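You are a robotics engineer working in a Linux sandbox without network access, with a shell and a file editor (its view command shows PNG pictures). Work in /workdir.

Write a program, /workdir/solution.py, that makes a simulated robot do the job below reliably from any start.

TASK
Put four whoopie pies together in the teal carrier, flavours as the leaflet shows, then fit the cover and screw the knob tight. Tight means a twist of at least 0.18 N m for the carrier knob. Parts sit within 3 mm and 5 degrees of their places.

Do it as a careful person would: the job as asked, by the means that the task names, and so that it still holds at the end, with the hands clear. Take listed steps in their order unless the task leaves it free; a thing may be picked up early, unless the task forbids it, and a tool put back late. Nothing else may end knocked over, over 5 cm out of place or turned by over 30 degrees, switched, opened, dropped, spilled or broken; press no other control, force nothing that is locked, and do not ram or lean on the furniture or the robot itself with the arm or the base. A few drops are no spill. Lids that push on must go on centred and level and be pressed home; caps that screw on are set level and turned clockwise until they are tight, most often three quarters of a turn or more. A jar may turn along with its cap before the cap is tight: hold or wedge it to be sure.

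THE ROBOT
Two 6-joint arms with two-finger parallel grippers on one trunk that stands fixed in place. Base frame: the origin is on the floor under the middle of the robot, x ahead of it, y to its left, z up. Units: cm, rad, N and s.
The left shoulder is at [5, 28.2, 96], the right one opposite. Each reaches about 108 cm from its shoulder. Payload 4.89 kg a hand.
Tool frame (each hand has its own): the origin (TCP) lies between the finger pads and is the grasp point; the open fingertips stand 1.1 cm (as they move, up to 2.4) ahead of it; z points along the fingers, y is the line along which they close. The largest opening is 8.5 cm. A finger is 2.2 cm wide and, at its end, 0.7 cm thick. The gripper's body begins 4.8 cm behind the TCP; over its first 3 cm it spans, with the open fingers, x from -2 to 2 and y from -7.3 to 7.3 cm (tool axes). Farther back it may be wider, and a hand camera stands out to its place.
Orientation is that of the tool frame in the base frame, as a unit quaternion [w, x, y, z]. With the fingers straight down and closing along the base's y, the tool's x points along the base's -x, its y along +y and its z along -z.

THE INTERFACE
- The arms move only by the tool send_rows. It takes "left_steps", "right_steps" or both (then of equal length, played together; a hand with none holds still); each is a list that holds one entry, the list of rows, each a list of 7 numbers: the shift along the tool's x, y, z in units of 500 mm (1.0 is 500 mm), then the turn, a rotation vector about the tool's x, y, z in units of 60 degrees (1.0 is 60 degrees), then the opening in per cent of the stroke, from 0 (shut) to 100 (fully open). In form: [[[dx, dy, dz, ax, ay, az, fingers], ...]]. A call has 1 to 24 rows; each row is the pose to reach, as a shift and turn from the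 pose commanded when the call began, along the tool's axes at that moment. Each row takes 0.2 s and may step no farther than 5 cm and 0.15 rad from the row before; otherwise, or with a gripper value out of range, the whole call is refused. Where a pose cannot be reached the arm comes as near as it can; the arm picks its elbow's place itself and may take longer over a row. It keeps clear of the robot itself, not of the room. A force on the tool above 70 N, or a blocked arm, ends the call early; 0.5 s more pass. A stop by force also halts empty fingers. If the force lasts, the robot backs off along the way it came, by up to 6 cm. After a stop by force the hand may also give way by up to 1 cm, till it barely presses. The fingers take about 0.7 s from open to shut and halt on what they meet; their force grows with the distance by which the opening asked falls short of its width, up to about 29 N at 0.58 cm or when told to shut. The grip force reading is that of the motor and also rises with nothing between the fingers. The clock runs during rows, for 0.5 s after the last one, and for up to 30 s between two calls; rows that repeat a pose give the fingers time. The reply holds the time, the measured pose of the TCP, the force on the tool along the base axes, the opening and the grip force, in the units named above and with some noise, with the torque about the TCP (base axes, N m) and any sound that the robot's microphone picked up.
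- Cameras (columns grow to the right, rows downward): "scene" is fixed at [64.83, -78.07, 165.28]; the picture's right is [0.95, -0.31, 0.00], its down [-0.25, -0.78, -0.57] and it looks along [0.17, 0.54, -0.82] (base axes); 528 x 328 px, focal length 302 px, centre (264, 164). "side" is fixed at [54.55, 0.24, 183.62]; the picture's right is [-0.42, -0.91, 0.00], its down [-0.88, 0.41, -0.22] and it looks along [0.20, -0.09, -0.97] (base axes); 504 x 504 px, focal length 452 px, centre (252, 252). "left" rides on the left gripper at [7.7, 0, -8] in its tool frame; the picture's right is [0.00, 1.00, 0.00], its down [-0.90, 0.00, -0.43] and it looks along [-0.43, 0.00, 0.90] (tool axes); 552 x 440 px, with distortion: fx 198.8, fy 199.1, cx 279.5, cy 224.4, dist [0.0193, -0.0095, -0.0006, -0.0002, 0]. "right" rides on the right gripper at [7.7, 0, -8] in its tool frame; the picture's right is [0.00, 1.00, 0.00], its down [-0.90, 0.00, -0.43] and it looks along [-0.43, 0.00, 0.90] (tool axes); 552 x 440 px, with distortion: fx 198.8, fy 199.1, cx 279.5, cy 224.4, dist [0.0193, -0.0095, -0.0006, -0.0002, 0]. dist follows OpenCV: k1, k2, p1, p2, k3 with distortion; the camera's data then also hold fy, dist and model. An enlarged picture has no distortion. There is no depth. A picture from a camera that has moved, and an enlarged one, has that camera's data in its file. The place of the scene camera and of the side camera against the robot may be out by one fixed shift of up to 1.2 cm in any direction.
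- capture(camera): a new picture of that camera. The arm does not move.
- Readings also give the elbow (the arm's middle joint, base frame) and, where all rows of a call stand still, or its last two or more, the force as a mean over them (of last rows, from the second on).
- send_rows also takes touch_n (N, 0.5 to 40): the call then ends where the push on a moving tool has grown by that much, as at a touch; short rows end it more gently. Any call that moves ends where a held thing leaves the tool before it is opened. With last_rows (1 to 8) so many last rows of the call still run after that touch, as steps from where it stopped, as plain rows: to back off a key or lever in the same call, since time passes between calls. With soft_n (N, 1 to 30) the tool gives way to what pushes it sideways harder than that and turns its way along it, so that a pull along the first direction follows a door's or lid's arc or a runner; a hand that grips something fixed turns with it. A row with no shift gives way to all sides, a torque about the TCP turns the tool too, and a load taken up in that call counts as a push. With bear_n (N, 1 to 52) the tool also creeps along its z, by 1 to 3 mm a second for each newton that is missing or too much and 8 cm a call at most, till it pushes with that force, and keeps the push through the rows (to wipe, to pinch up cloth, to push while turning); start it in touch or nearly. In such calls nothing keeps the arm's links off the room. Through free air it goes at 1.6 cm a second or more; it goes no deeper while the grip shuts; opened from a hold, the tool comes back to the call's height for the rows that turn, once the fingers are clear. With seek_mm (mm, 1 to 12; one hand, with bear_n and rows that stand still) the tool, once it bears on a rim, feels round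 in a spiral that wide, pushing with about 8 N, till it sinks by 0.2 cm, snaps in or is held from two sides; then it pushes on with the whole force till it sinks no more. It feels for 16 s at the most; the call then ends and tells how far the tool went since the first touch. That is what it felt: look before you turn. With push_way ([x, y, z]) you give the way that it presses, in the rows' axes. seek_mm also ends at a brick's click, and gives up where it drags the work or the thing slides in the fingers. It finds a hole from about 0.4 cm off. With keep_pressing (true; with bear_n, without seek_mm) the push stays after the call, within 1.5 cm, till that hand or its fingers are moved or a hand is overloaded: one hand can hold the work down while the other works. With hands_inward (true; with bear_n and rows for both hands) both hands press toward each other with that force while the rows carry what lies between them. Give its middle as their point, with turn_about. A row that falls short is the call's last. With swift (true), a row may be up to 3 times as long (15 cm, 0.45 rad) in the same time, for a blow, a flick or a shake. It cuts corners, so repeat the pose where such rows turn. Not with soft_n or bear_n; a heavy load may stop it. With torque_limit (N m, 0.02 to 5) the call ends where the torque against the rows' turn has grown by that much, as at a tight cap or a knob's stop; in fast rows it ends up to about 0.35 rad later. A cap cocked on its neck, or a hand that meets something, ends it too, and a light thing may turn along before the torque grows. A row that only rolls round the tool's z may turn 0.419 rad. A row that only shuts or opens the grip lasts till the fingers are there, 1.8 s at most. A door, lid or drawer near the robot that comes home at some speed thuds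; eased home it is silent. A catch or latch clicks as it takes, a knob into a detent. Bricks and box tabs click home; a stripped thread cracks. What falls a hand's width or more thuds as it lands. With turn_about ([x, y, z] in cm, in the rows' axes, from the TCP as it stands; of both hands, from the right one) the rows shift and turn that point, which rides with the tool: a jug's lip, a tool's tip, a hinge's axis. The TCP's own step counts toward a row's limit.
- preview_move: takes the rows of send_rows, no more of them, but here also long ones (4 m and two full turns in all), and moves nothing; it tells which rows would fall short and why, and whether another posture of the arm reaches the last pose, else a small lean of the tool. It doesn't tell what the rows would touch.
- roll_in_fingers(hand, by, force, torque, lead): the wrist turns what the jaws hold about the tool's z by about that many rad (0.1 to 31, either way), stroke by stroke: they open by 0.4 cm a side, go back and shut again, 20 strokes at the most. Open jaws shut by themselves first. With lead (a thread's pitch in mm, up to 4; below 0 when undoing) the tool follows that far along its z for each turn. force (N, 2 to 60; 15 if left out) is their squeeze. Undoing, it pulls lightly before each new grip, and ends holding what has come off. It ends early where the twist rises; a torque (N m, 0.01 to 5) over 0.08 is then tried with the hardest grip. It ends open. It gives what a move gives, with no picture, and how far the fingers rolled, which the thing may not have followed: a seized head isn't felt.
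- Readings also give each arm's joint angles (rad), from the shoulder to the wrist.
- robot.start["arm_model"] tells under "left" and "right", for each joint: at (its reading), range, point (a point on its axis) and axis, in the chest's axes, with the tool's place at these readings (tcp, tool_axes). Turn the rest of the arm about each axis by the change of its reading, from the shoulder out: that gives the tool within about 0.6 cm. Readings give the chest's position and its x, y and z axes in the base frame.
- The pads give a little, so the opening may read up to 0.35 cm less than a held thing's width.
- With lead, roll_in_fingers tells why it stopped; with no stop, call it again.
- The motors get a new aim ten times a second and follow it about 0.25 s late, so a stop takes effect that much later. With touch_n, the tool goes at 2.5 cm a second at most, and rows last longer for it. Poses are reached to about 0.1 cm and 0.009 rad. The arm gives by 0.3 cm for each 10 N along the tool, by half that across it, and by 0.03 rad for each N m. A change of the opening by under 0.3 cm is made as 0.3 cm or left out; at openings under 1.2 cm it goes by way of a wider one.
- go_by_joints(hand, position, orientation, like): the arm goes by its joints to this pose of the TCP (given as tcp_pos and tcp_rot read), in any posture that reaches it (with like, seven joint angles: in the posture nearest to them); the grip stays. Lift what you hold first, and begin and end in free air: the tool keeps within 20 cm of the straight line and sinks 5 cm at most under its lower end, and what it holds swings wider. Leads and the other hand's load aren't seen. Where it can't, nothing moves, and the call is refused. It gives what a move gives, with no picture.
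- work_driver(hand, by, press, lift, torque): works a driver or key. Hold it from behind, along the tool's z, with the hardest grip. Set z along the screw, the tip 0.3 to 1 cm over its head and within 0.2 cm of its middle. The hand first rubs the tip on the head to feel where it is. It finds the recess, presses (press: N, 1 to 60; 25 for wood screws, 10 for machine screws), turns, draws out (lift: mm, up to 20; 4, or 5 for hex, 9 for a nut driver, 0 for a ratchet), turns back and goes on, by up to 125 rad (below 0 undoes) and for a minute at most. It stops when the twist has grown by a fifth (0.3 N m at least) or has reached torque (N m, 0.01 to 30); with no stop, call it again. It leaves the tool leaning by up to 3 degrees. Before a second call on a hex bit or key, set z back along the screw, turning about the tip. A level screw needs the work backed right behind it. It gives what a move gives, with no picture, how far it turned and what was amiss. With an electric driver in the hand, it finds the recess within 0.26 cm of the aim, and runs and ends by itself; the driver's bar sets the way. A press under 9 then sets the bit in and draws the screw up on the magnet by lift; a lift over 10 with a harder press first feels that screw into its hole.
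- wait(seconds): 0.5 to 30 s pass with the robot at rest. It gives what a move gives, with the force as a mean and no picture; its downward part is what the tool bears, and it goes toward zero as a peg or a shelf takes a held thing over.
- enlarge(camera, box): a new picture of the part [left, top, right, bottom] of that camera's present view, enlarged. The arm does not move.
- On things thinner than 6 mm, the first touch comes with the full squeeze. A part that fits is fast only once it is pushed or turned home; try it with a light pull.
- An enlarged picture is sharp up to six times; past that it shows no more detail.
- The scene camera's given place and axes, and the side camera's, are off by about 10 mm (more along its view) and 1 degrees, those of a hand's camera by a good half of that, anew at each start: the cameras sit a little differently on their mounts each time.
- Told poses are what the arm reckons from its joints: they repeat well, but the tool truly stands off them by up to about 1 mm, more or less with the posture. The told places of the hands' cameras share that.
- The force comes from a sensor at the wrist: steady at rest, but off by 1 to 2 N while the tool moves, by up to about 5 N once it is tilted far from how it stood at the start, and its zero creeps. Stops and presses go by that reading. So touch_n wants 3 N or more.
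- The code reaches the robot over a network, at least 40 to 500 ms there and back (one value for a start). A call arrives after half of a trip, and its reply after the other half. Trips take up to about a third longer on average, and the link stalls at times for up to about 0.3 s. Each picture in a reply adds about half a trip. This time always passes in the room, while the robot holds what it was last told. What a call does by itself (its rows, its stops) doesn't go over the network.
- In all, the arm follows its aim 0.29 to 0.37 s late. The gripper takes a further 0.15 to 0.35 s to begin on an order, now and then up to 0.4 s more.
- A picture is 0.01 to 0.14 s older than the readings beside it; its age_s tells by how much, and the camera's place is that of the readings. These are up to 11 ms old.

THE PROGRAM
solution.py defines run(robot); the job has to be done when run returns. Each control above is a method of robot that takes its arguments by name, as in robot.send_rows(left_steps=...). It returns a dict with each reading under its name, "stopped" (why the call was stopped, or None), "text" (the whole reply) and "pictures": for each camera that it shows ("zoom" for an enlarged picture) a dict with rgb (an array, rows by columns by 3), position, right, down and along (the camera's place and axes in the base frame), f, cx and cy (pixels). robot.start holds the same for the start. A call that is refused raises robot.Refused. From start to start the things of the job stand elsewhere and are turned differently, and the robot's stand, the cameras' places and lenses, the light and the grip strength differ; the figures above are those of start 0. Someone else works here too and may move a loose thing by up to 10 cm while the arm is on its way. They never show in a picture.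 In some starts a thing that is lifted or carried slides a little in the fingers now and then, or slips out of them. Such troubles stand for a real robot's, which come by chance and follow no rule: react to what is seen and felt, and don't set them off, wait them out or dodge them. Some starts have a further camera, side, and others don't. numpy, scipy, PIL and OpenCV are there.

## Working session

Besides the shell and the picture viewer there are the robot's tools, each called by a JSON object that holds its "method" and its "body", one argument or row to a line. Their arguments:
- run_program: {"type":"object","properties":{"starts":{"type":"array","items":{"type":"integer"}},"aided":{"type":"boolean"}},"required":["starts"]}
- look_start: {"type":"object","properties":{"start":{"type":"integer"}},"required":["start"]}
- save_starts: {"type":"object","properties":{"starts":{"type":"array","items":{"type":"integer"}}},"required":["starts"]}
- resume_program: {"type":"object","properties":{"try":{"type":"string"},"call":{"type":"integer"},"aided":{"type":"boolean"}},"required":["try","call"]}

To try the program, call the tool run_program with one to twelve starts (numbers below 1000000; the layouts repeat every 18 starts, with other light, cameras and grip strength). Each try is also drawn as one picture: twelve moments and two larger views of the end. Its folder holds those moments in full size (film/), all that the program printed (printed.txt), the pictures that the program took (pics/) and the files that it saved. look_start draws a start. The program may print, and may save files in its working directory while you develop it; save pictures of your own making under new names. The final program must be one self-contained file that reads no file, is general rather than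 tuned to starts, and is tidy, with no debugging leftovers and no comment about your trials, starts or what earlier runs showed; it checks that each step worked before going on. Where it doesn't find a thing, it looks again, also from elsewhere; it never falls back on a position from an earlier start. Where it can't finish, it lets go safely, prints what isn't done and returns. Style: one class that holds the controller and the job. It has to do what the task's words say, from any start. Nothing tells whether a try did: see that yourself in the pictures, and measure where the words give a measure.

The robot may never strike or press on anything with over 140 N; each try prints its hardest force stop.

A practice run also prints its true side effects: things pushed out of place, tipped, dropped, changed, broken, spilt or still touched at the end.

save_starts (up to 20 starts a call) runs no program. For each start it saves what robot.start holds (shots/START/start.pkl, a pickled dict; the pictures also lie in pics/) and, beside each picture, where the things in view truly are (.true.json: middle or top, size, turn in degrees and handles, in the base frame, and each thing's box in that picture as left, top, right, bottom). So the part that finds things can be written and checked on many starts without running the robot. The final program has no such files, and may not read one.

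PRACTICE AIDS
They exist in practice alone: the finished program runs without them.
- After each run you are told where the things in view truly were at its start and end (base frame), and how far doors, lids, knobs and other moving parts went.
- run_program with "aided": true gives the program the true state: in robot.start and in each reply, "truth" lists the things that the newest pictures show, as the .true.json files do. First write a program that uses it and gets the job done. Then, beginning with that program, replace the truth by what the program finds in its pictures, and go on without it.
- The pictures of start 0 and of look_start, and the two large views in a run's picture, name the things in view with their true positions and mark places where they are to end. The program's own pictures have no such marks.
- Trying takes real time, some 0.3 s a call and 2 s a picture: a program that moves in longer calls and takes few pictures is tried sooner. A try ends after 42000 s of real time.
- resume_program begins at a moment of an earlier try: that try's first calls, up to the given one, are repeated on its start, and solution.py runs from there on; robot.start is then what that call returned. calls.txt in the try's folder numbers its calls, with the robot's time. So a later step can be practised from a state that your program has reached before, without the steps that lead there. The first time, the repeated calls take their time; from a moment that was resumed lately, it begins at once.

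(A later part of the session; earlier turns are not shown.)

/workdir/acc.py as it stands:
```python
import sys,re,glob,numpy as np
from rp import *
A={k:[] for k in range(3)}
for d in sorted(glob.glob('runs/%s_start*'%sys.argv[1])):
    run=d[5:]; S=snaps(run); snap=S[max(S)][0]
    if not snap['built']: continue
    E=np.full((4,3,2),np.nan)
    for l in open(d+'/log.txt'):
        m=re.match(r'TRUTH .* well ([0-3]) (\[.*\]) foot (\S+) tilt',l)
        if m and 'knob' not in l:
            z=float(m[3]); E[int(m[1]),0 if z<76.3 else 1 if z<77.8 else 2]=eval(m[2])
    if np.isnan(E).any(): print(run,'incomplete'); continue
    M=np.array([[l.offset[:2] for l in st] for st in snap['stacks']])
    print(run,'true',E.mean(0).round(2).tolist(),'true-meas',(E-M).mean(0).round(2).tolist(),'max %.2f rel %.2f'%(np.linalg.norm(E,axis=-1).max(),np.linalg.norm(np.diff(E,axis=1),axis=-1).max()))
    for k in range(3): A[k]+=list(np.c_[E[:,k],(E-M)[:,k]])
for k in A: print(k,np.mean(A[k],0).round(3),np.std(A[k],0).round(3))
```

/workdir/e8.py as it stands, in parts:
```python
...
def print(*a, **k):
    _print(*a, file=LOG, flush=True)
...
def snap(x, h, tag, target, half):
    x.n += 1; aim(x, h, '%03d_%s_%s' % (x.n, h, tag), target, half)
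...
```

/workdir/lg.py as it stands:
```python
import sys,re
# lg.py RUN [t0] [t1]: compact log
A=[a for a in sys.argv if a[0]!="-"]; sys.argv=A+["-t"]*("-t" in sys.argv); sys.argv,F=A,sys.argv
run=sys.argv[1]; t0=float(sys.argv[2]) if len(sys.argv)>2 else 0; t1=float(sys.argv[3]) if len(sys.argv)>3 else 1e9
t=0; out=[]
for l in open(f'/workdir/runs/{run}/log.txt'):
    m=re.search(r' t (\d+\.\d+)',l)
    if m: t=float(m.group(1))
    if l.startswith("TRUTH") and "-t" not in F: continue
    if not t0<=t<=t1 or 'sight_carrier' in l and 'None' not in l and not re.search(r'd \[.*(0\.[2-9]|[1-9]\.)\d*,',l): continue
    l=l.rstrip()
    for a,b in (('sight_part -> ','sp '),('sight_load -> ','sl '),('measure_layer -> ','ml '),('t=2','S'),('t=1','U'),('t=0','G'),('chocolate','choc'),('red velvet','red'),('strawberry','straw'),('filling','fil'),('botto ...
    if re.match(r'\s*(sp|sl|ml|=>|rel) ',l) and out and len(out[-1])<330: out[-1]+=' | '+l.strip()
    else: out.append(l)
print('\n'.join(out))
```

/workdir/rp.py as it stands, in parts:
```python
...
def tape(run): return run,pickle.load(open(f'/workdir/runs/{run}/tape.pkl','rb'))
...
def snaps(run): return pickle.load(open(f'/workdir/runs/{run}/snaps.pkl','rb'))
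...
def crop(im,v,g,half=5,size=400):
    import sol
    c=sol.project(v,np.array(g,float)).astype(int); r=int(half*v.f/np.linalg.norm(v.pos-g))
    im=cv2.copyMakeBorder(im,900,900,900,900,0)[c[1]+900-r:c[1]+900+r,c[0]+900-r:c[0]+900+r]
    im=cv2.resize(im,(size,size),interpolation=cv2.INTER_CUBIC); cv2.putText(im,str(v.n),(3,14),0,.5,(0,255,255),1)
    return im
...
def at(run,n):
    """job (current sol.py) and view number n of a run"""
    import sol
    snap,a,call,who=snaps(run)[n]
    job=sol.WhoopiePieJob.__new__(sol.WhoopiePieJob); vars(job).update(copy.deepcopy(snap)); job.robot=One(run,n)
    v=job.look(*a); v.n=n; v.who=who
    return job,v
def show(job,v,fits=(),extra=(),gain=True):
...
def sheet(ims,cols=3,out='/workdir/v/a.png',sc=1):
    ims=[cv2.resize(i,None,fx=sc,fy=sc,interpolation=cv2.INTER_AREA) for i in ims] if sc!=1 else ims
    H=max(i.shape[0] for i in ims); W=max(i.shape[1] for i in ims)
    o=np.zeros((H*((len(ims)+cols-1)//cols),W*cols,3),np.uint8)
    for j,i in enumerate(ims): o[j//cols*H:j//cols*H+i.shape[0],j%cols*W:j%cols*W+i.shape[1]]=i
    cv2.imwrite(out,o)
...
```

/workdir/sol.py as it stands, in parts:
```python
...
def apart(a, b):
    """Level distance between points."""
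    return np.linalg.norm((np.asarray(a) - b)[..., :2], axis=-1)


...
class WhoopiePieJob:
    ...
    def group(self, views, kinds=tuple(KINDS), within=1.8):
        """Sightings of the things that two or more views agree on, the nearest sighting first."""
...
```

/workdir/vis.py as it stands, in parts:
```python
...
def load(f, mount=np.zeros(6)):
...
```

{"method": "run_program", "body": {
  "starts": [51,54,59,60,61,62,63,64,65,66,67,68],
  "aided": true
}}

```text
start 51: the program ran to its end; ended at 1216 s after 566 calls; force stops 0; side effects: none; picture: runs/030_start51/film.png
truly, at the start (base frame, cm): pie carrier middle [81.7, -13.3, 78.8], turned -91.0 degrees; chocolate cake cap middle [81.6, 6.3, 75.3], turned -173.0 degrees; marshmallow filling middle [80.7, -30.8, 75.0], turned -89.0 degrees; chocolate cake cap middle [80.6, 14.8, 75.3], turned -83.0 degrees; red velvet cake cap middle [73.1, 5.3, 75.3], turned -133.0 degrees; marshmallow filling middle [64.0, -39.2, 75.0], turned -89.0 degrees; red velvet cake cap middle [89.2, 15.9, 75.3], turned -13.0 degrees; chocolate cake cap middle [79.6, 23.4, 75.3], turned -93.0 degrees; mint filling middle [63.9, -31.2, 75.0], turned -89.0 degrees; chocolate cake cap middle [71.0, 22.3, 75.3], turned 57.0 degrees; vanilla cake cap middle [72.1, 13.8, 75.3], turned -53.0 degrees; strawberry filling middle [72.2, -31.0, 75.0], turned -89.0 degrees; vanilla cake cap middle [90.2, 7.3, 75.3], turned 127.0 degrees; carrier cover middle [77.9, -47.2, 78.3], turned -89.0 degrees; carrier knob middle [88.1, 24.4, 75.9], turned -83.0 degrees; cake tray middle [80.6, 14.8, 74.5], turned -83.0 degrees
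truly, at the end (base frame, cm): pie carrier middle [81.7, -13.4, 78.8], turned -91.0 degrees; chocolate cake cap middle [85.9, -17.6, 76.3], turned -174.0 degrees; marshmallow filling middle [77.6, -9.0, 77.8], turned -134.0 degrees; chocolate cake cap middle [77.5, -9.0, 79.4], turned -112.0 degrees; red velvet cake cap middle [77.4, -17.6, 76.3], turned -133.0 degrees; marshmallow filling middle [77.4, -17.5, 77.8], turned -88.0 degrees; red velvet cake cap middle [77.5, -17.5, 79.4], turned -17.0 degrees; chocolate cake cap middle [77.5, -9.1, 76.3], turned -93.0 degrees; mint filling middle [85.8, -17.6, 77.8], turned -89.0 degrees; chocolate cake cap middle [85.8, -17.7, 79.4], turned 9.0 degrees; vanilla cake cap middle [86.1, -9.3, 76.3], turned -53.0 degrees; strawberry filling middle [86.1, -9.3, 77.8], turned -53.0 degrees; vanilla cake cap middle [86.1, -9.2, 79.4], turned 128.0 degrees; carrier cover middle [81.7, -13.3, 78.5], turned -89.0 degrees; carrier knob middle [81.7, -13.4, 83.9], turned -93.0 degrees; filling tray middle [74.4, -42.5, 74.5], turned -89.0 degrees
Done: four pies are in the carrier, the cover is on and the knob is tight.

start 54: the program ran to its end; ended at 1194 s after 597 calls; force stops 0; side effects: none; picture: runs/030_start54/film.png
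truly, at the start (base frame, cm): pie carrier middle [88.3, -14.3, 78.8], turned -91.0 degrees; chocolate cake cap middle [86.5, 8.5, 75.3], turned -162.0 degrees; marshmallow filling middle [87.4, -36.5, 75.0], turned -77.0 degrees; chocolate cake cap middle [83.8, 16.6, 75.3], turned -72.0 degrees; red velvet cake cap middle [78.3, 5.7, 75.3], turned -122.0 degrees; marshmallow filling middle [72.7, -48.0, 75.0], turned -77.0 degrees; red velvet cake cap middle [91.9, 19.3, 75.3], turned -2.0 degrees; chocolate cake cap middle [81.0, 24.8, 75.3], turned -82.0 degrees; mint filling middle [71.0, -40.2, 75.0], turned -77.0 degrees; chocolate cake cap middle [72.9, 22.1, 75.3], turned 68.0 degrees; vanilla cake cap middle [75.6, 13.9, 75.3], turned -42.0 degrees; strawberry filling middle [79.1, -38.4, 75.0], turned -77.0 degrees; vanilla cake cap middle [94.6, 11.2, 75.3], turned 138.0 degrees; carrier cover middle [87.9, -53.1, 78.3], turned -77.0 degrees; carrier knob middle [89.2, 27.5, 75.9], turned -72.0 degrees; cake tray middle [83.8, 16.6, 74.5], turned -72.0 degrees
truly, at the end (base frame, cm): pie carrier middle [88.3, -14.3, 78.8], turned -91.0 degrees; chocolate cake cap middle [92.5, -18.7, 76.3], turned -120.0 degrees; marshmallow filling middle [84.3, -10.0, 77.8], turned -27.0 degrees; chocolate cake cap middle [84.3, -10.0, 79.4], turned -109.0 degrees; red velvet cake cap middle [83.9, -18.3, 76.3], turned -122.0 degrees; marshmallow filling middle [84.0, -18.3, 77.8], turned -82.0 degrees; red velvet cake cap middle [83.9, -18.4, 79.4], turned 4.0 degrees; chocolate cake cap middle [84.3, -9.9, 76.3], turned -79.0 degrees; mint filling middle [92.5, -18.6, 77.8], turned -77.0 degrees; chocolate cake cap middle [92.4, -18.6, 79.4], turned 28.0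 degrees; vanilla cake cap middle [92.7, -10.1, 76.3], turned -32.0 degrees; strawberry filling middle [92.7, -10.2, 77.8], turned -53.0 degrees; vanilla cake cap middle [92.6, -10.2, 79.4], turned 147.0 degrees; carrier cover middle [88.3, -14.2, 78.5], turned -78.0 degrees; carrier knob middle [88.3, -14.3, 83.9], turned -85.0 degrees; filling tray middle [83.5, -49.1, 74.5], turned -77.0 degrees
Done: four pies are in the carrier, the cover is on and the knob is tight.

start 59: the program ran to its end; ended at 996 s after 479 calls; force stops 0; side effects: none; picture: runs/030_start59/film.png
truly, at the start (base frame, cm): pie carrier middle [81.0, -13.7, 78.8], turned -89.0 degrees; chocolate cake cap middle [77.9, 4.1, 75.3], turned -180.0 degrees; marshmallow filling middle [81.9, -31.7, 75.0], turned -84.0 degrees; chocolate cake cap middle [77.8, 12.7, 75.3], turned -90.0 degrees; red velvet cake cap middle [69.3, 4.0, 75.3], turned -140.0 degrees; marshmallow filling middle [66.0, -41.4, 75.0], turned -84.0 degrees; red velvet cake cap middle [86.4, 12.7, 75.3], turned -20.0 degrees; chocolate cake cap middle [77.8, 21.3, 75.3], turned -100.0 degrees; mint filling middle [65.2, -33.4, 75.0], turned -84.0 degrees; chocolate cake cap middle [69.2, 21.2, 75.3], turned 50.0 degrees; vanilla cake cap middle [69.2, 12.6, 75.3], turned -60.0 degrees; strawberry filling middle [73.4, -32.6, 75.0], turned -84.0 degrees; vanilla cake cap middle [86.5, 4.1, 75.3], turned 120.0 degrees; carrier cover middle [80.5, -48.2, 78.3], turned -84.0 degrees; carrier knob middle [86.4, 21.3, 75.9], turned -90.0 degrees; filling tray middle [76.7, -43.8, 74.5], turned -84.0 degrees
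truly, at the end (base frame, cm): pie carrier middle [80.9, -13.6, 78.8], turned -88.0 degrees; chocolate cake cap middle [85.4, -17.7, 76.3], turned -179.0 degrees; marshmallow filling middle [76.5, -9.5, 77.8], turned -134.0 degrees; chocolate cake cap middle [76.6, -9.4, 79.4], turned -119.0 degrees; red velvet cake cap middle [77.0, -17.9, 76.3], turned -139.0 degrees; marshmallow filling middle [76.9, -18.0, 77.8], turned -83.0 degrees; red velvet cake cap middle [76.8, -17.9, 79.4], turned 7.0 degrees; chocolate cake cap middle [76.6, -9.4, 76.3], turned -96.0 degrees; mint filling middle [85.3, -17.7, 77.8], turned -83.0 degrees; chocolate cake cap middle [85.3, -17.7, 79.4], turned 19.0 degrees; vanilla cake cap middle [85.1, -9.2, 76.3], turned -59.0 degrees; strawberry filling middle [85.1, -9.2, 77.8], turned -58.0 degrees; vanilla cake cap middle [85.1, -9.2, 79.4], turned 131.0 degrees; carrier cover middle [80.9, -13.5, 78.5], turned -83.0 degrees; carrier knob middle [80.9, -13.6, 83.9], turned -102.0 degrees; filling tray middle [76.7, -43.8, 74.5], turned -84.0 degrees
Done: four pies are in the carrier, the cover is on and the knob is tight.

start 60: the program ran to its end; ended at 1171 s after 573 calls; force stops 0; side effects: none; picture: runs/030_start60/film.png
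truly, at the start (base frame, cm): pie carrier middle [90.1, -17.4, 78.8], turned -100.0 degrees; chocolate cake cap middle [83.6, 9.2, 75.3], turned -166.0 degrees; marshmallow filling middle [91.6, -37.3, 75.0], turned -89.0 degrees; chocolate cake cap middle [81.5, 17.5, 75.3], turned -76.0 degrees; red velvet cake cap middle [75.2, 7.1, 75.3], turned -126.0 degrees; marshmallow filling middle [74.9, -45.7, 75.0], turned -89.0 degrees; red velvet cake cap middle [89.9, 19.6, 75.3], turned -6.0 degrees; chocolate cake cap middle [79.5, 25.9, 75.3], turned -86.0 degrees; mint filling middle [74.8, -37.7, 75.0], turned -89.0 degrees; chocolate cake cap middle [71.1, 23.9, 75.3], turned 64.0 degrees; vanilla cake cap middle [73.2, 15.5, 75.3], turned -46.0 degrees; strawberry filling middle [83.1, -37.5, 75.0], turned -89.0 degrees; vanilla cake cap middle [91.9, 11.2, 75.3], turned 134.0 degrees; carrier cover middle [88.8, -53.7, 78.3], turned -89.0 degrees; carrier knob middle [87.8, 27.9, 75.9], turned -76.0 degrees; cake tray middle [81.5, 17.5, 74.5], turned -76.0 degrees
truly, at the end (base frame, cm): pie carrier middle [89.9, -17.5, 78.8], turned -100.0 degrees; chocolate cake cap middle [93.5, -22.3, 76.3], turned -95.0 degrees; marshmallow filling middle [86.4, -12.6, 77.8], turned -145.0 degrees; chocolate cake cap middle [86.5, -12.6, 79.4], turned -106.0 degrees; red velvet cake cap middle [84.9, -20.9, 76.3], turned -126.0 degrees; marshmallow filling middle [85.0, -20.9, 77.8], turned -88.0 degrees; red velvet cake cap middle [84.9, -20.9, 79.4], turned 4.0 degrees; chocolate cake cap middle [86.5, -12.6, 76.3], turned -95.0 degrees; mint filling middle [93.3, -22.3, 77.8], turned -98.0 degrees; chocolate cake cap middle [93.4, -22.5, 79.4], turned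 12.0 degrees; vanilla cake cap middle [94.9, -14.1, 76.3], turned -45.0 degrees; strawberry filling middle [94.8, -14.0, 77.8], turned -58.0 degrees; vanilla cake cap middle [94.8, -14.1, 79.4], turned 135.0 degrees; carrier cover middle [89.9, -17.5, 78.5], turned -98.0 degrees; carrier knob middle [89.9, -17.5, 83.9], turned -83.0 degrees; filling tray middle [85.3, -49.0, 74.5], turned -89.0 degrees
Done: four pies are in the carrier, the cover is on and the knob is tight.

start 61: the program ran to its end; ended at 1081 s after 504 calls; force stops 0; side effects: none; picture: runs/030_start61/film.png
truly, at the start (base frame, cm): pie carrier middle [80.7, -16.7, 78.8], turned -96.0 degrees; chocolate cake cap middle [80.5, 6.5, 75.3], turned -169.0 degrees; marshmallow filling middle [85.5, -35.5, 75.0], turned -91.0 degrees; chocolate cake cap middle [78.9, 14.9, 75.3], turned -79.0 degrees; red velvet cake cap middle [72.1, 4.9, 75.3], turned -129.0 degrees; marshmallow filling middle [68.5, -43.1, 75.0], turned -91.0 degrees; red velvet cake cap middle [87.4, 16.5, 75.3], turned -9.0 degrees; chocolate cake cap middle [77.3, 23.4, 75.3], turned -89.0 degrees; mint filling middle [68.7, -35.1, 75.0], turned -91.0 degrees; chocolate cake cap middle [68.9, 21.8, 75.3], turned 61.0 degrees; vanilla cake cap middle [70.5, 13.3, 75.3], turned -49.0 degrees; strawberry filling middle [77.0, -35.3, 75.0], turned -91.0 degrees; vanilla cake cap middle [89.0, 8.1, 75.3], turned 131.0 degrees; carrier cover middle [82.0, -51.7, 78.3], turned -91.0 degrees; carrier knob middle [85.8, 25.0, 75.9], turned -79.0 degrees; cake tray middle [78.9, 14.9, 74.5], turned -79.0 degrees
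truly, at the end (base frame, cm): pie carrier middle [80.7, -16.6, 78.8], turned -96.0 degrees; chocolate cake cap middle [84.5, -21.2, 76.3], turned -173.0 degrees; marshmallow filling middle [76.9, -12.0, 77.8], turned -138.0 degrees; chocolate cake cap middle [77.0, -12.1, 79.4], turned -103.0 degrees; red velvet cake cap middle [76.1, -20.4, 76.3], turned -130.0 degrees; marshmallow filling middle [76.0, -20.3, 77.8], turned -91.0 degrees; red velvet cake cap middle [76.1, -20.3, 79.4], turned 6.0 degrees; chocolate cake cap middle [76.9, -12.0, 76.3], turned -98.0 degrees; mint filling middle [84.4, -21.3, 77.8], turned -96.0 degrees; chocolate cake cap middle [84.4, -21.4, 79.4], turned 26.0 degrees; vanilla cake cap middle [85.4, -12.8, 76.3], turned -48.0 degrees; strawberry filling middle [85.4, -12.9, 77.8], turned -56.0 degrees; vanilla cake cap middle [85.4, -12.9, 79.4], turned 133.0 degrees; carrier cover middle [80.7, -16.6, 78.5], turned -96.0 degrees; carrier knob middle [80.7, -16.6, 83.9], turned -89.0 degrees; filling tray middle [78.7, -46.9, 74.5], turned -91.0 degrees
Done: four pies are in the carrier, the cover is on and the knob is tight.

start 62: the program ran to its end; ended at 1442 s after 634 calls; force stops 0; side effects: none; picture: runs/030_start62/film.png
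truly, at the start (base frame, cm): pie carrier middle [85.1, -10.6, 78.8], turned -93.0 degrees; chocolate cake cap middle [81.6, 15.9, 75.3], turned 173.0 degrees; marshmallow filling middle [91.9, -32.7, 75.0], turned -94.0 degrees; chocolate cake cap middle [82.7, 24.4, 75.3], turned -97.0 degrees; red velvet cake cap middle [73.0, 16.9, 75.3], turned -147.0 degrees; marshmallow filling middle [74.6, -39.6, 75.0], turned -94.0 degrees; red velvet cake cap middle [91.2, 23.3, 75.3], turned -27.0 degrees; chocolate cake cap middle [83.7, 32.9, 75.3], turned -107.0 degrees; mint filling middle [75.1, -31.6, 75.0], turned -94.0 degrees; chocolate cake cap middle [75.2, 34.0, 75.3], turned 43.0 degrees; vanilla cake cap middle [74.1, 25.5, 75.3], turned -67.0 degrees; strawberry filling middle [83.4, -32.1, 75.0], turned -94.0 degrees; vanilla cake cap middle [90.1, 14.8, 75.3], turned 113.0 degrees; carrier cover middle [87.7, -48.8, 78.3], turned -94.0 degrees; carrier knob middle [92.3, 31.8, 75.9], turned -97.0 degrees
truly, at the end (base frame, cm): pie carrier middle [85.1, -10.6, 78.8], turned -93.0 degrees; chocolate cake cap middle [89.1, -15.1, 76.3], turned 166.0 degrees; marshmallow filling middle [81.0, -6.2, 77.8], turned -136.0 degrees; chocolate cake cap middle [89.0, -15.0, 79.4], turned -135.0 degrees; red velvet cake cap middle [80.6, -14.6, 76.3], turned -148.0 degrees; marshmallow filling middle [80.6, -14.6, 77.8], turned -90.0 degrees; red velvet cake cap middle [80.6, -14.5, 79.4], turned -22.0 degrees; chocolate cake cap middle [81.0, -6.0, 76.3], turned -103.0 degrees; mint filling middle [89.0, -15.0, 77.8], turned -95.0 degrees; chocolate cake cap middle [81.1, -6.1, 79.4], turned 14.0 degrees; vanilla cake cap middle [89.6, -6.6, 76.3],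 turned -70.0 degrees; strawberry filling middle [89.6, -6.7, 77.8], turned -49.0 degrees; vanilla cake cap middle [89.6, -6.7, 79.4], turned 111.0 degrees; carrier cover middle [85.1, -10.5, 78.5], turned -100.0 degrees; carrier knob middle [85.1, -10.6, 83.9], turned -162.0 degrees; filling tray middle [84.6, -43.7, 74.5], turned -94.0 degrees
Done: four pies are in the carrier, the cover is on and the knob is tight.

start 63: the program ran to its end; ended at 1192 s after 572 calls; force stops 0; side effects: none; picture: runs/030_start63/film.png
truly, at the start (base frame, cm): pie carrier middle [78.4, -12.0, 78.8], turned -106.0 degrees; chocolate cake cap middle [81.6, 8.4, 75.3], turned 178.0 degrees; marshmallow filling middle [81.6, -33.0, 75.0], turned -92.0 degrees; chocolate cake cap middle [81.9, 17.0, 75.3], turned -92.0 degrees; red velvet cake cap middle [73.0, 8.7, 75.3], turned -142.0 degrees; marshmallow filling middle [64.5, -40.3, 75.0], turned -92.0 degrees; red velvet cake cap middle [90.5, 16.7, 75.3], turned -22.0 degrees; chocolate cake cap middle [82.2, 25.6, 75.3], turned -102.0 degrees; mint filling middle [64.8, -32.3, 75.0], turned -92.0 degrees; chocolate cake cap middle [73.6, 25.9, 75.3], turned 48.0 degrees; vanilla cake cap middle [73.3, 17.3, 75.3], turned -62.0 degrees; strawberry filling middle [73.1, -32.6, 75.0], turned -92.0 degrees; vanilla cake cap middle [90.1, 8.1, 75.3], turned 118.0 degrees; carrier cover middle [77.8, -49.1, 78.3], turned -92.0 degrees; carrier knob middle [90.8, 25.3, 75.9], turned -92.0 degrees
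truly, at the end (base frame, cm): pie carrier middle [78.4, -12.0, 78.8], turned -106.0 degrees; chocolate cake cap middle [81.4, -17.3, 76.3], turned 157.0 degrees; marshmallow filling middle [75.5, -6.7, 77.8], turned -149.0 degrees; chocolate cake cap middle [75.6, -6.7, 79.4], turned -138.0 degrees; red velvet cake cap middle [73.2, -14.9, 76.3], turned -141.0 degrees; marshmallow filling middle [73.1, -14.9, 77.8], turned -93.0 degrees; red velvet cake cap middle [73.1, -14.8, 79.4], turned -15.0 degrees; chocolate cake cap middle [75.5, -6.7, 76.3], turned -125.0 degrees; mint filling middle [81.4, -17.3, 77.8], turned -107.0 degrees; chocolate cake cap middle [81.3, -17.3, 79.4], turned 2.0 degrees; vanilla cake cap middle [83.6, -9.0, 76.3], turned -63.0 degrees; strawberry filling middle [83.6, -9.1, 77.8], turned -57.0 degrees; vanilla cake cap middle [83.6, -9.1, 79.4], turned 117.0 degrees; carrier cover middle [78.4, -11.9, 78.5], turned -107.0 degrees; carrier knob middle [78.4, -12.0, 83.9], turned -109.0 degrees; filling tray middle [74.6, -44.2, 74.5], turned -92.0 degrees
Done: four pies are in the carrier, the cover is on and the knob is tight.

start 64: the program ran to its end; ended at 1173 s after 524 calls; force stops 0; side effects: none; picture: runs/030_start64/film.png
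truly, at the start (base frame, cm): pie carrier middle [79.8, -16.4, 78.8], turned -99.0 degrees; chocolate cake cap middle [74.9, 7.7, 75.3], turned 164.0 degrees; marshmallow filling middle [84.5, -35.2, 75.0], turned -87.0 degrees; chocolate cake cap middle [77.2, 16.0, 75.3], turned -106.0 degrees; red velvet cake cap middle [66.6, 10.0, 75.3], turned -156.0 degrees; marshmallow filling middle [68.1, -44.0, 75.0], turned -87.0 degrees; red velvet cake cap middle [85.5, 13.7, 75.3], turned -36.0 degrees; chocolate cake cap middle [79.5, 24.3, 75.3], turned -116.0 degrees; mint filling middle [67.7, -36.0, 75.0], turned -87.0 degrees; chocolate cake cap middle [71.2, 26.6, 75.3], turned 34.0 degrees; vanilla cake cap middle [68.9, 18.3, 75.3], turned -76.0 degrees; strawberry filling middle [76.0, -35.6, 75.0], turned -87.0 degrees; vanilla cake cap middle [83.2, 5.4, 75.3], turned 104.0 degrees; carrier cover middle [82.2, -51.6, 78.3], turned -87.0 degrees; carrier knob middle [87.8, 22.0, 75.9], turned -106.0 degrees; cake tray middle [77.2, 16.0, 74.5], turned -106.0 degrees
truly, at the end (base frame, cm): pie carrier middle [79.7, -16.3, 78.8], turned -98.0 degrees; chocolate cake cap middle [83.3, -21.1, 76.3], turned 160.0 degrees; marshmallow filling middle [76.2, -11.5, 77.8], turned -33.0 degrees; chocolate cake cap middle [83.2, -21.1, 79.4], turned -150.0 degrees; red velvet cake cap middle [74.9, -19.8, 76.3], turned -155.0 degrees; marshmallow filling middle [74.9, -19.8, 77.8], turned -87.0 degrees; red velvet cake cap middle [74.9, -19.8, 79.4], turned -45.0 degrees; chocolate cake cap middle [76.2, -11.5, 76.3], turned -120.0 degrees; mint filling middle [83.3, -21.1, 77.8], turned -92.0 degrees; chocolate cake cap middle [76.2, -11.4, 79.4], turned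 -5.0 degrees; vanilla cake cap middle [84.5, -12.8, 76.3], turned -75.0 degrees; strawberry filling middle [84.5, -12.7, 77.8], turned -62.0 degrees; vanilla cake cap middle [84.6, -12.8, 79.4], turned 105.0 degrees; carrier cover middle [79.8, -16.4, 78.5], turned -97.0 degrees; carrier knob middle [79.7, -16.3, 83.9], turned -121.0 degrees; filling tray middle [78.5, -47.0, 74.5], turned -87.0 degrees
Done: four pies are in the carrier, the cover is on and the knob is tight.

start 65: the program ran to its end; ended at 1346 s after 533 calls; force stops 0; side effects: none; picture: runs/030_start65/film.png
truly, at the start (base frame, cm): pie carrier middle [76.7, -16.4, 78.8], turned 5.0 degrees; chocolate cake cap middle [82.2, 5.4, 75.3], turned -167.0 degrees; marshmallow filling middle [84.7, -35.2, 75.0], turned -86.0 degrees; chocolate cake cap middle [80.3, 13.8, 75.3], turned -77.0 degrees; red velvet cake cap middle [73.9, 3.4, 75.3], turned -127.0 degrees; marshmallow filling middle [68.5, -44.5, 75.0], turned -86.0 degrees; red velvet cake cap middle [88.6, 15.7, 75.3], turned -7.0 degrees; chocolate cake cap middle [78.3, 22.1, 75.3], turned -87.0 degrees; mint filling middle [67.9, -36.5, 75.0], turned -86.0 degrees; chocolate cake cap middle [69.9, 20.2, 75.3], turned 63.0 degrees; vanilla cake cap middle [71.9, 11.8, 75.3], turned -47.0 degrees; strawberry filling middle [76.2, -35.9, 75.0], turned -86.0 degrees; vanilla cake cap middle [90.6, 7.4, 75.3], turned 133.0 degrees; carrier cover middle [82.8, -51.7, 78.3], turned -86.0 degrees; carrier knob middle [86.7, 24.1, 75.9], turned -77.0 degrees; cake tray middle [80.3, 13.8, 74.5], turned -77.0 degrees
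truly, at the end (base frame, cm): pie carrier middle [76.7, -16.4, 78.8], turned 5.0 degrees; chocolate cake cap middle [81.2, -20.2, 76.3], turned -115.0 degrees; marshmallow filling middle [72.1, -12.6, 77.8], turned -132.0 degrees; chocolate cake cap middle [72.1, -12.6, 79.4], turned -96.0 degrees; red velvet cake cap middle [72.8, -20.8, 76.3], turned -122.0 degrees; marshmallow filling middle [72.7, -20.9, 77.8], turned -80.0 degrees; red velvet cake cap middle [72.7, -20.9, 79.4], turned 8.0 degrees; chocolate cake cap middle [72.0, -12.6, 76.3], turned -86.0 degrees; mint filling middle [81.2, -20.3, 77.8], turned -85.0 degrees; chocolate cake cap middle [81.2, -20.2, 79.4], turned 39.0 degrees; vanilla cake cap middle [80.5, -11.9, 76.3], turned -41.0 degrees; strawberry filling middle [80.6, -11.8, 77.8], turned -56.0 degrees; vanilla cake cap middle [80.6, -11.9, 79.4], turned 135.0 degrees; carrier cover middle [76.6, -16.4, 78.5], turned -81.0 degrees; carrier knob middle [76.7, -16.4, 83.9], turned -85.0 degrees; filling tray middle [79.1, -47.2, 74.5], turned -86.0 degrees
Done: four pies are in the carrier, the cover is on and the knob is tight.

start 66: the program ran to its end; ended at 1345 s after 573 calls; force stops 0; side effects: none; picture: runs/030_start66/film.png
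truly, at the start (base frame, cm): pie carrier middle [76.8, -15.1, 78.8], turned -87.0 degrees; chocolate cake cap middle [79.8, 7.5, 75.3], turned -165.0 degrees; marshmallow filling middle [84.8, -34.7, 75.0], turned -88.0 degrees; chocolate cake cap middle [77.6, 15.8, 75.3], turned -75.0 degrees; red velvet cake cap middle [71.5, 5.3, 75.3], turned -125.0 degrees; marshmallow filling middle [68.4, -43.4, 75.0], turned -88.0 degrees; red velvet cake cap middle [85.9, 18.0, 75.3], turned -5.0 degrees; chocolate cake cap middle [75.4, 24.1, 75.3], turned -85.0 degrees; mint filling middle [68.0, -35.4, 75.0], turned -88.0 degrees; chocolate cake cap middle [67.1, 21.9, 75.3], turned 65.0 degrees; vanilla cake cap middle [69.3, 13.6, 75.3], turned -45.0 degrees; strawberry filling middle [76.3, -35.0, 75.0], turned -88.0 degrees; vanilla cake cap middle [88.1, 9.7, 75.3], turned 135.0 degrees; carrier cover middle [82.4, -51.1, 78.3], turned -88.0 degrees; carrier knob middle [83.7, 26.3, 75.9], turned -75.0 degrees; cake tray middle [77.6, 15.8, 74.5], turned -75.0 degrees
truly, at the end (base frame, cm): pie carrier middle [76.8, -15.1, 78.8], turned -87.0 degrees; chocolate cake cap middle [81.2, -19.2, 76.3], turned -161.0 degrees; marshmallow filling middle [72.3, -11.1, 77.8], turned -135.0 degrees; chocolate cake cap middle [72.4, -11.2, 79.4], turned -90.0 degrees; red velvet cake cap middle [72.7, -19.6, 76.3], turned -121.0 degrees; marshmallow filling middle [72.7, -19.6, 77.8], turned -88.0 degrees; red velvet cake cap middle [72.7, -19.6, 79.4], turned 5.0 degrees; chocolate cake cap middle [72.3, -11.1, 76.3], turned -75.0 degrees; mint filling middle [81.1, -19.2, 77.8], turned -88.0 degrees; chocolate cake cap middle [81.2, -19.2, 79.4], turned 35.0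 degrees; vanilla cake cap middle [80.8, -10.6, 76.3], turned -45.0 degrees; strawberry filling middle [80.9, -10.6, 77.8], turned -64.0 degrees; vanilla cake cap middle [80.9, -10.6, 79.4], turned 135.0 degrees; carrier cover middle [76.8, -15.1, 78.5], turned -83.0 degrees; carrier knob middle [76.8, -15.1, 83.9], turned -84.0 degrees; filling tray middle [78.8, -46.4, 74.5], turned -88.0 degrees
Done: four pies are in the carrier, the cover is on and the knob is tight.

start 67: the program ran to its end; ended at 1262 s after 635 calls; force stops 0; side effects: none; picture: runs/030_start67/film.png
truly, at the start (base frame, cm): pie carrier middle [81.5, -13.2, 78.8], turned -91.0 degrees; chocolate cake cap middle [75.6, 8.0, 75.3], turned 175.0 degrees; marshmallow filling middle [84.9, -33.6, 75.0], turned -90.0 degrees; chocolate cake cap middle [76.4, 16.5, 75.3], turned -95.0 degrees; red velvet cake cap middle [67.0, 8.7, 75.3], turned -145.0 degrees; marshmallow filling middle [68.1, -41.7, 75.0], turned -90.0 degrees; red velvet cake cap middle [84.9, 15.7, 75.3], turned -25.0 degrees; chocolate cake cap middle [77.1, 25.1, 75.3], turned -105.0 degrees; mint filling middle [68.1, -33.7, 75.0], turned -90.0 degrees; chocolate cake cap middle [68.6, 25.9, 75.3], turned 45.0 degrees; vanilla cake cap middle [67.8, 17.3, 75.3], turned -65.0 degrees; strawberry filling middle [76.4, -33.6, 75.0], turned -90.0 degrees; vanilla cake cap middle [84.1, 7.2, 75.3], turned 115.0 degrees; carrier cover middle [81.8, -49.9, 78.3], turned -90.0 degrees; carrier knob middle [85.7, 24.3, 75.9], turned -95.0 degrees; cake tray middle [76.4, 16.5, 74.5], turned -95.0 degrees
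truly, at the end (base frame, cm): pie carrier middle [81.5, -13.2, 78.8], turned -92.0 degrees; chocolate cake cap middle [85.7, -17.6, 76.3], turned -139.0 degrees; marshmallow filling middle [77.3, -8.9, 77.8], turned -131.0 degrees; chocolate cake cap middle [85.6, -17.6, 79.4], turned -145.0 degrees; red velvet cake cap middle [77.1, -17.3, 76.3], turned -146.0 degrees; marshmallow filling middle [77.1, -17.3, 77.8], turned -93.0 degrees; red velvet cake cap middle [77.1, -17.3, 79.4], turned -26.0 degrees; chocolate cake cap middle [77.3, -8.8, 76.3], turned -106.0 degrees; mint filling middle [85.7, -17.5, 77.8], turned -91.0 degrees; chocolate cake cap middle [77.3, -8.8, 79.4], turned 24.0 degrees; vanilla cake cap middle [85.9, -9.1, 76.3], turned -67.0 degrees; strawberry filling middle [85.9, -9.1, 77.8], turned -55.0 degrees; vanilla cake cap middle [85.9, -9.0, 79.4], turned 119.0 degrees; carrier cover middle [81.5, -13.3, 78.5], turned -91.0 degrees; carrier knob middle [81.5, -13.2, 83.9], turned -111.0 degrees; filling tray middle [78.4, -45.1, 74.5], turned -90.0 degrees
Done: four pies are in the carrier, the cover is on and the knob is tight.

start 68: the program ran to its end; ended at 1096 s after 552 calls; force stops 0; side effects: none; picture: runs/030_start68/film.png
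truly, at the start (base frame, cm): pie carrier middle [77.2, -14.5, 78.8], turned -87.0 degrees; chocolate cake cap middle [74.6, 10.5, 75.3], turned 169.0 degrees; marshmallow filling middle [82.1, -31.6, 75.0], turned -89.0 degrees; chocolate cake cap middle [76.1, 18.9, 75.3], turned -101.0 degrees; red velvet cake cap middle [66.1, 12.1, 75.3], turned -151.0 degrees; marshmallow filling middle [65.5, -39.9, 75.0], turned -89.0 degrees; red velvet cake cap middle [84.6, 17.3, 75.3], turned -31.0 degrees; chocolate cake cap middle [77.7, 27.4, 75.3], turned -111.0 degrees; mint filling middle [65.3, -31.9, 75.0], turned -89.0 degrees; chocolate cake cap middle [69.3, 29.0, 75.3], turned 39.0 degrees; vanilla cake cap middle [67.7, 20.5, 75.3], turned -71.0 degrees; strawberry filling middle [73.6, -31.8, 75.0], turned -89.0 degrees; vanilla cake cap middle [83.0, 8.9, 75.3], turned 109.0 degrees; carrier cover middle [79.3, -48.0, 78.3], turned -89.0 degrees; carrier knob middle [86.2, 25.8, 75.9], turned -101.0 degrees; cake tray middle [76.1, 18.9, 74.5], turned -101.0 degrees
truly, at the end (base frame, cm): pie carrier middle [77.2, -14.5, 78.8], turned -87.0 degrees; chocolate cake cap middle [81.6, -18.6, 76.3], turned 168.0 degrees; marshmallow filling middle [72.8, -10.4, 77.8], turned -134.0 degrees; chocolate cake cap middle [81.6, -18.6, 79.4], turned -145.0 degrees; red velvet cake cap middle [73.1, -18.9, 76.3], turned -151.0 degrees; marshmallow filling middle [73.2, -18.8, 77.8], turned -90.0 degrees; red velvet cake cap middle [73.1, -18.9, 79.4], turned -19.0 degrees; chocolate cake cap middle [72.7, -10.4, 76.3], turned -108.0 degrees; mint filling middle [81.5, -18.6, 77.8], turned -85.0 degrees; chocolate cake cap middle [72.8, -10.3, 79.4], turned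 11.0 degrees; vanilla cake cap middle [81.3, -10.0, 76.3], turned -71.0 degrees; strawberry filling middle [81.4, -10.0, 77.8], turned -54.0 degrees; vanilla cake cap middle [81.4, -10.1, 79.4], turned 118.0 degrees; carrier cover middle [77.3, -14.5, 78.5], turned -89.0 degrees; carrier knob middle [83.8, 24.0, 76.0], turned -19.0 degrees; filling tray middle [75.8, -43.2, 74.5], turned -89.0 degrees
Stopped: no white knob can be found. Not done: 0 of the 12 pie layers, the knob.
```

```bash
cd /workdir; python lg.py 030_start68 900 -t | cut -c1-300 | grep -v "TRUTH [^c]\|TRUTH choc"; python acc.py 030 | cut -c1-14,115-
```

```text
fit_knob t 907.30
      ~ move L [66.33,12.42,22.0] yaw-0 lean-0 True calls 3 off [-0.04,0.01,0.05] yaw0 lean0 travel
 find_relay_spot -> <knob white [86.14,25.9,0.4] U> knob = [66.33,12.42,0.4]
 pick L <knob white [86.14,25.9,0.4] U> knob 0 t 916.70 | sp L <knob white [86.11,25.86,0.4] S> knob 13 = v112 | sp L <knob white [86.14,25.89,0.4] S> knob 5 = v113 | sl v114 = True [0.68,-0.0,3.88] 2.77 0.40
   squeezes -> L = False | sl v115 = False | => False
 recover t 948
  survey 0 knob white t 950.20
   inspect t 950.20 | => True
  survey -> = None  {'R': np.float32(0.08605327),'L': np.float32(0.14087743)} [77.23,-14.43]
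 survey 0 knob white t 978.90
  inspect t 978.90 | => True
 survey -> = None  {'R': np.float32(0.08605327),'L': np.float32(0.14087743)} [77.2,-14.44]
 survey 1 knob white t 1013.30
  inspect t 1013.30 | => True
 survey -> = None  {'R': np.float32(0.08605327),'L': np.float32(0.14087743)} [77.2,-14.45]
 survey 2 knob white t 1047.70
  inspect t 1047.70 | => True
 survey -> = None  {'R': np.float32(0.08605327),'L': np.float32(0.14087743)} [77.2,-14.42]
END t 1094.80 calls 550 pics 143 real 1517.12
TRUTH carrier [77.2,-14.5,78.8] 3 mine [77.2,-14.42] 2.63
TRUTH carrier knob well 1 [2.59,34.04] foot 73.70 tilt 69
TRUTH carrier cover well 4 [0.1] foot 74.60 tilt 0
030_start51 trax 0.14 rel 0.14
030_start54 trax 0.19 rel 0.14
030_start59 trax 0.21 rel 0.14
030_start60 tr] max 0.19 rel 0.22
030_start61 tr4]] max 0.18 rel 0.14
030_start62 tr.01]] max 0.17 rel 0.20
030_start63 tr 0.12 rel 0.10
030_start64 trmax 0.16 rel 0.14
030_start65 tr01]] max 0.20 rel 0.14
030_start66 tr0.01]] max 0.18 rel 0.14
030_start67 trmax 0.14 rel 0.14
030_start68 tr max 0.20 rel 0.14
0 [0.012 0.017
1 [-0.     0.0
2 [ 0.004  0.0
```

```bash
cd /workdir && cat > q.py <<'E'
from rp import *
import sol
run='030_start68'
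S=snaps(run)
print([(n,S[n][3],S[n][1][0]) for n in range(112,123)])
ims=[]
for n in (112,113,114,115):
    job,v=at(run,n); ims.append(crop(show(job,v),v,[85,25,2],7,330))
for n in (120,121,122,127,128,129,134,135):
    job,v=at(run,n); ims.append(crop(show(job,v),v,[83.8,24,2],7,330))
sheet(ims,4)
T=tape(run)[1]
c0=S[113][2]; c1=S[115][2]
for i in range(c0,c1+3):
    nm,k,r=T[i]; print(i,nm,k,r.get('time_s'),r.get('left_tcp_pos'),r.get('left_finger_gap'),r.get('left_grip_force'),(r.get('stopped') or '')[:60],r.get('heard'))
E
python q.py
```

```text
[(112, 'sight_part', 'left'), (113, 'sight_part', 'left'), (114, 'keeps_load', 'left'), (115, 'keeps_load', 'left'), (116, 'view_carrier', 'right'), (117, 'overview', 'right'), (118, 'overview', 'right'), (119, 'overview', 'right'), (120, 'overview', 'left'), (121, 'overview', 'left'), (122, 'overview', 'left')]
463 enlarge {'camera': 'left', 'box': [207, 180, 348, 301]} None None None None  None
464 send_rows {'left_steps': 3} 930.1 [86.09, 25.88, 80.89] 4.79 0.1  None
465 send_rows {'left_steps': 13, 'touch_n': 3.0} 933.7 [86.14, 25.96, 78.41] 4.79 0.1  None
466 send_rows {'left_steps': 3, 'touch_n': 3.0} 935.2 [86.14, 25.83, 78.24] 4.79 0.1  None
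467 send_rows {'left_steps': 3} 938.1 [86.14, 25.84, 78.24] 3.33 15.5  None
468 wait {'seconds': 0.5} 939.4 [86.14, 25.84, 78.24] 3.33 15.7  None
469 send_rows {'left_steps': 4} 941.2 [86.18, 25.85, 80.77] 2.77 0.4 stopped in row 4 (left hand): the held thing left the tool;  None
470 enlarge {'camera': 'left', 'box': [211, 196, 345, 320]} None None None None  None
471 enlarge {'camera': 'left', 'box': [209, 185, 346, 312]} None None None None  None
472 wait {'seconds': 0.5} 943.9 [86.18, 25.86, 80.77] 2.81 0.0  None
473 wait {'seconds': 0.5} 945.3 [86.18, 25.86, 80.77] 2.81 0.1  None
```

View /workdir/v/a.png

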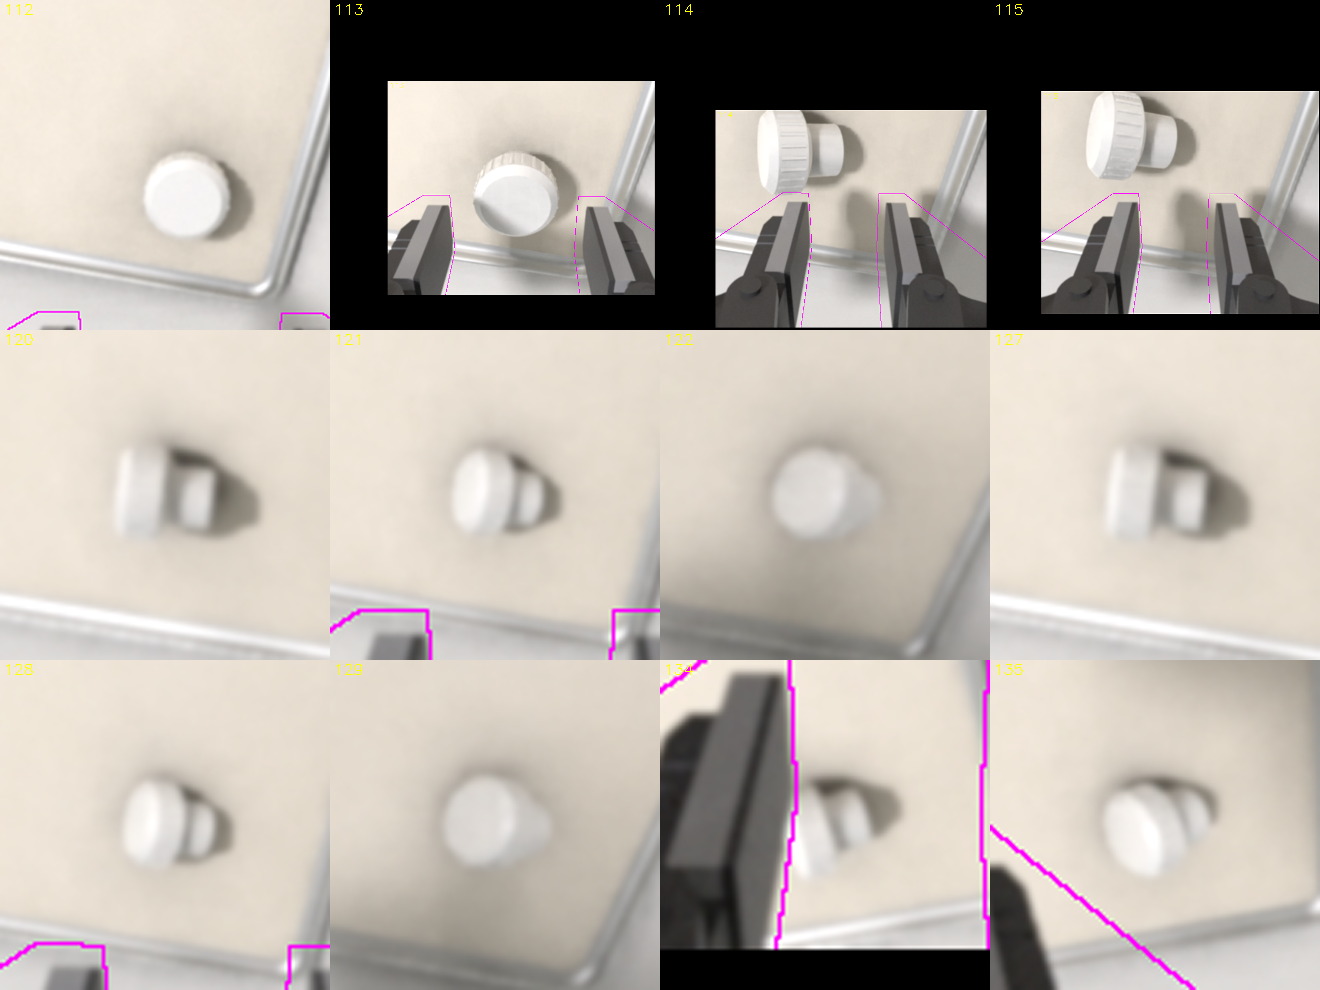

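```bash
cd /workdir && cat > q.py <<'E'
from rp import *
import sol,glob,re
N=0
for run in sorted(os.path.basename(p) for p in glob.glob('runs/02[1-5]*')+glob.glob('runs/029*')+glob.glob('runs/030*')):
    try: L=open(f'runs/{run}/log.txt').read(); S=snaps(run)
    except Exception: continue
    N+=1
    for m in re.finditer(r'sight_load -> view(\d+) = False',L):
        n=int(m.group(1)); snap=S[n][0]; h=snap['held']
        p=np.array(snap['state'][h.hand+'_tcp_pos'])-[0,0,snap['table'][h.hand]]
        print(run,n,h.hand,h.kind,h.colour,'tcp',np.round(p,1),'from source',np.round(sol.apart(p,h.source),1))
print(N)
E
python q.py; sed -n '/def find_askew/,/def find_table/p' sol.py | head -3; python - <<'E'
import json,glob
for f in sorted(glob.glob('/workdir/shots/0/pics/*.true.json'))[:1]:
    d=json.load(open(f)); d=d if isinstance(d,list) else list(d.values())[0]
    for t in d:
        if 'knob' in t['name'] or 'tray' in t['name'] or 'table' in t['name']: print(t)
E
```

```text
025_start42 89 left top vanilla tcp [75.2  8.   5.8] from source 0.1
025_start42 125 right cover teal tcp [ 89.  -53.7  17.2] from source 0.0
025_start43 80 right top vanilla tcp [80.  -5.3 12.9] from source 13.5
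025_start43 92 right top vanilla tcp [77.4 -1.3  5.9] from source 0.0
025_start43 103 right top vanilla tcp [77.3 -1.5  5.9] from source 0.1
025_start43 114 right top vanilla tcp [77.5 -1.3  5.9] from source 0.0
025_start43 125 right top vanilla tcp [77.5 -1.5  5.9] from source 0.0
025_start43 136 right top vanilla tcp [77.5 -1.6  5.9] from source 0.0
025_start43 147 right top vanilla tcp [77.5 -1.6  5.1] from source 0.0
025_start43 158 right top vanilla tcp [77.3 -1.6  5.8] from source 0.1
025_start43 169 right top vanilla tcp [77.3 -1.6  5.9] from source 0.0
025_start43 180 right top vanilla tcp [77.2 -1.7  5.9] from source 0.1
025_start43 191 right top vanilla tcp [77.2 -1.7  5.9] from source 0.0
029_start33 89 right top chocolate tcp [ 85.9 -17.5  13. ] from source 42.6
029_start50 42 left bottom chocolate tcp [77.7 27.4  5.9] from source 0.0
029_start51 93 right top chocolate tcp [73.3  5.8  5.2] from source 0.1
029_start54 47 right bottom chocolate tcp [ 92.4 -18.6  13.7] from source 28.4
029_start54 128 right top chocolate tcp [ 92.5 -18.7  12.9] from source 28.6
029_start57 82 left top vanilla tcp [90.9 11.   5.1] from source 0.1
029_start57 102 left top chocolate tcp [72.6 26.7  5.3] from source 0.1
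030_start51 33 right bottom chocolate tcp [ 85.8 -17.6  13.6] from source 24.3
030_start54 36 left bottom chocolate tcp [86.4  8.4  5.9] from source 0.0
030_start60 96 right top chocolate tcp [ 86.6 -12.4  12.9] from source 23.0
030_start65 35 right bottom chocolate tcp [82.2  5.4  5.8] from source 0.1
030_start66 43 left bottom chocolate tcp [71.6  5.4  7.3] from source 0.1
030_start66 64 right filling strawberry tcp [ 80.8 -10.6  13. ] from source 24.9
030_start67 33 right bottom chocolate tcp [75.6  8.   5.9] from source 0.0
030_start68 115 left knob white tcp [86.2 25.8  6.8] from source 0.1
36
    def find_askew(self, views, kind, colour):
        """Note a part that leans or lies on something else, and so fits no outline well."""
        shape = KINDS[kind]Traceback (most recent call last):
  File "<stdin>", line 4, in <module>
TypeError: 'float' object is not iterable
```

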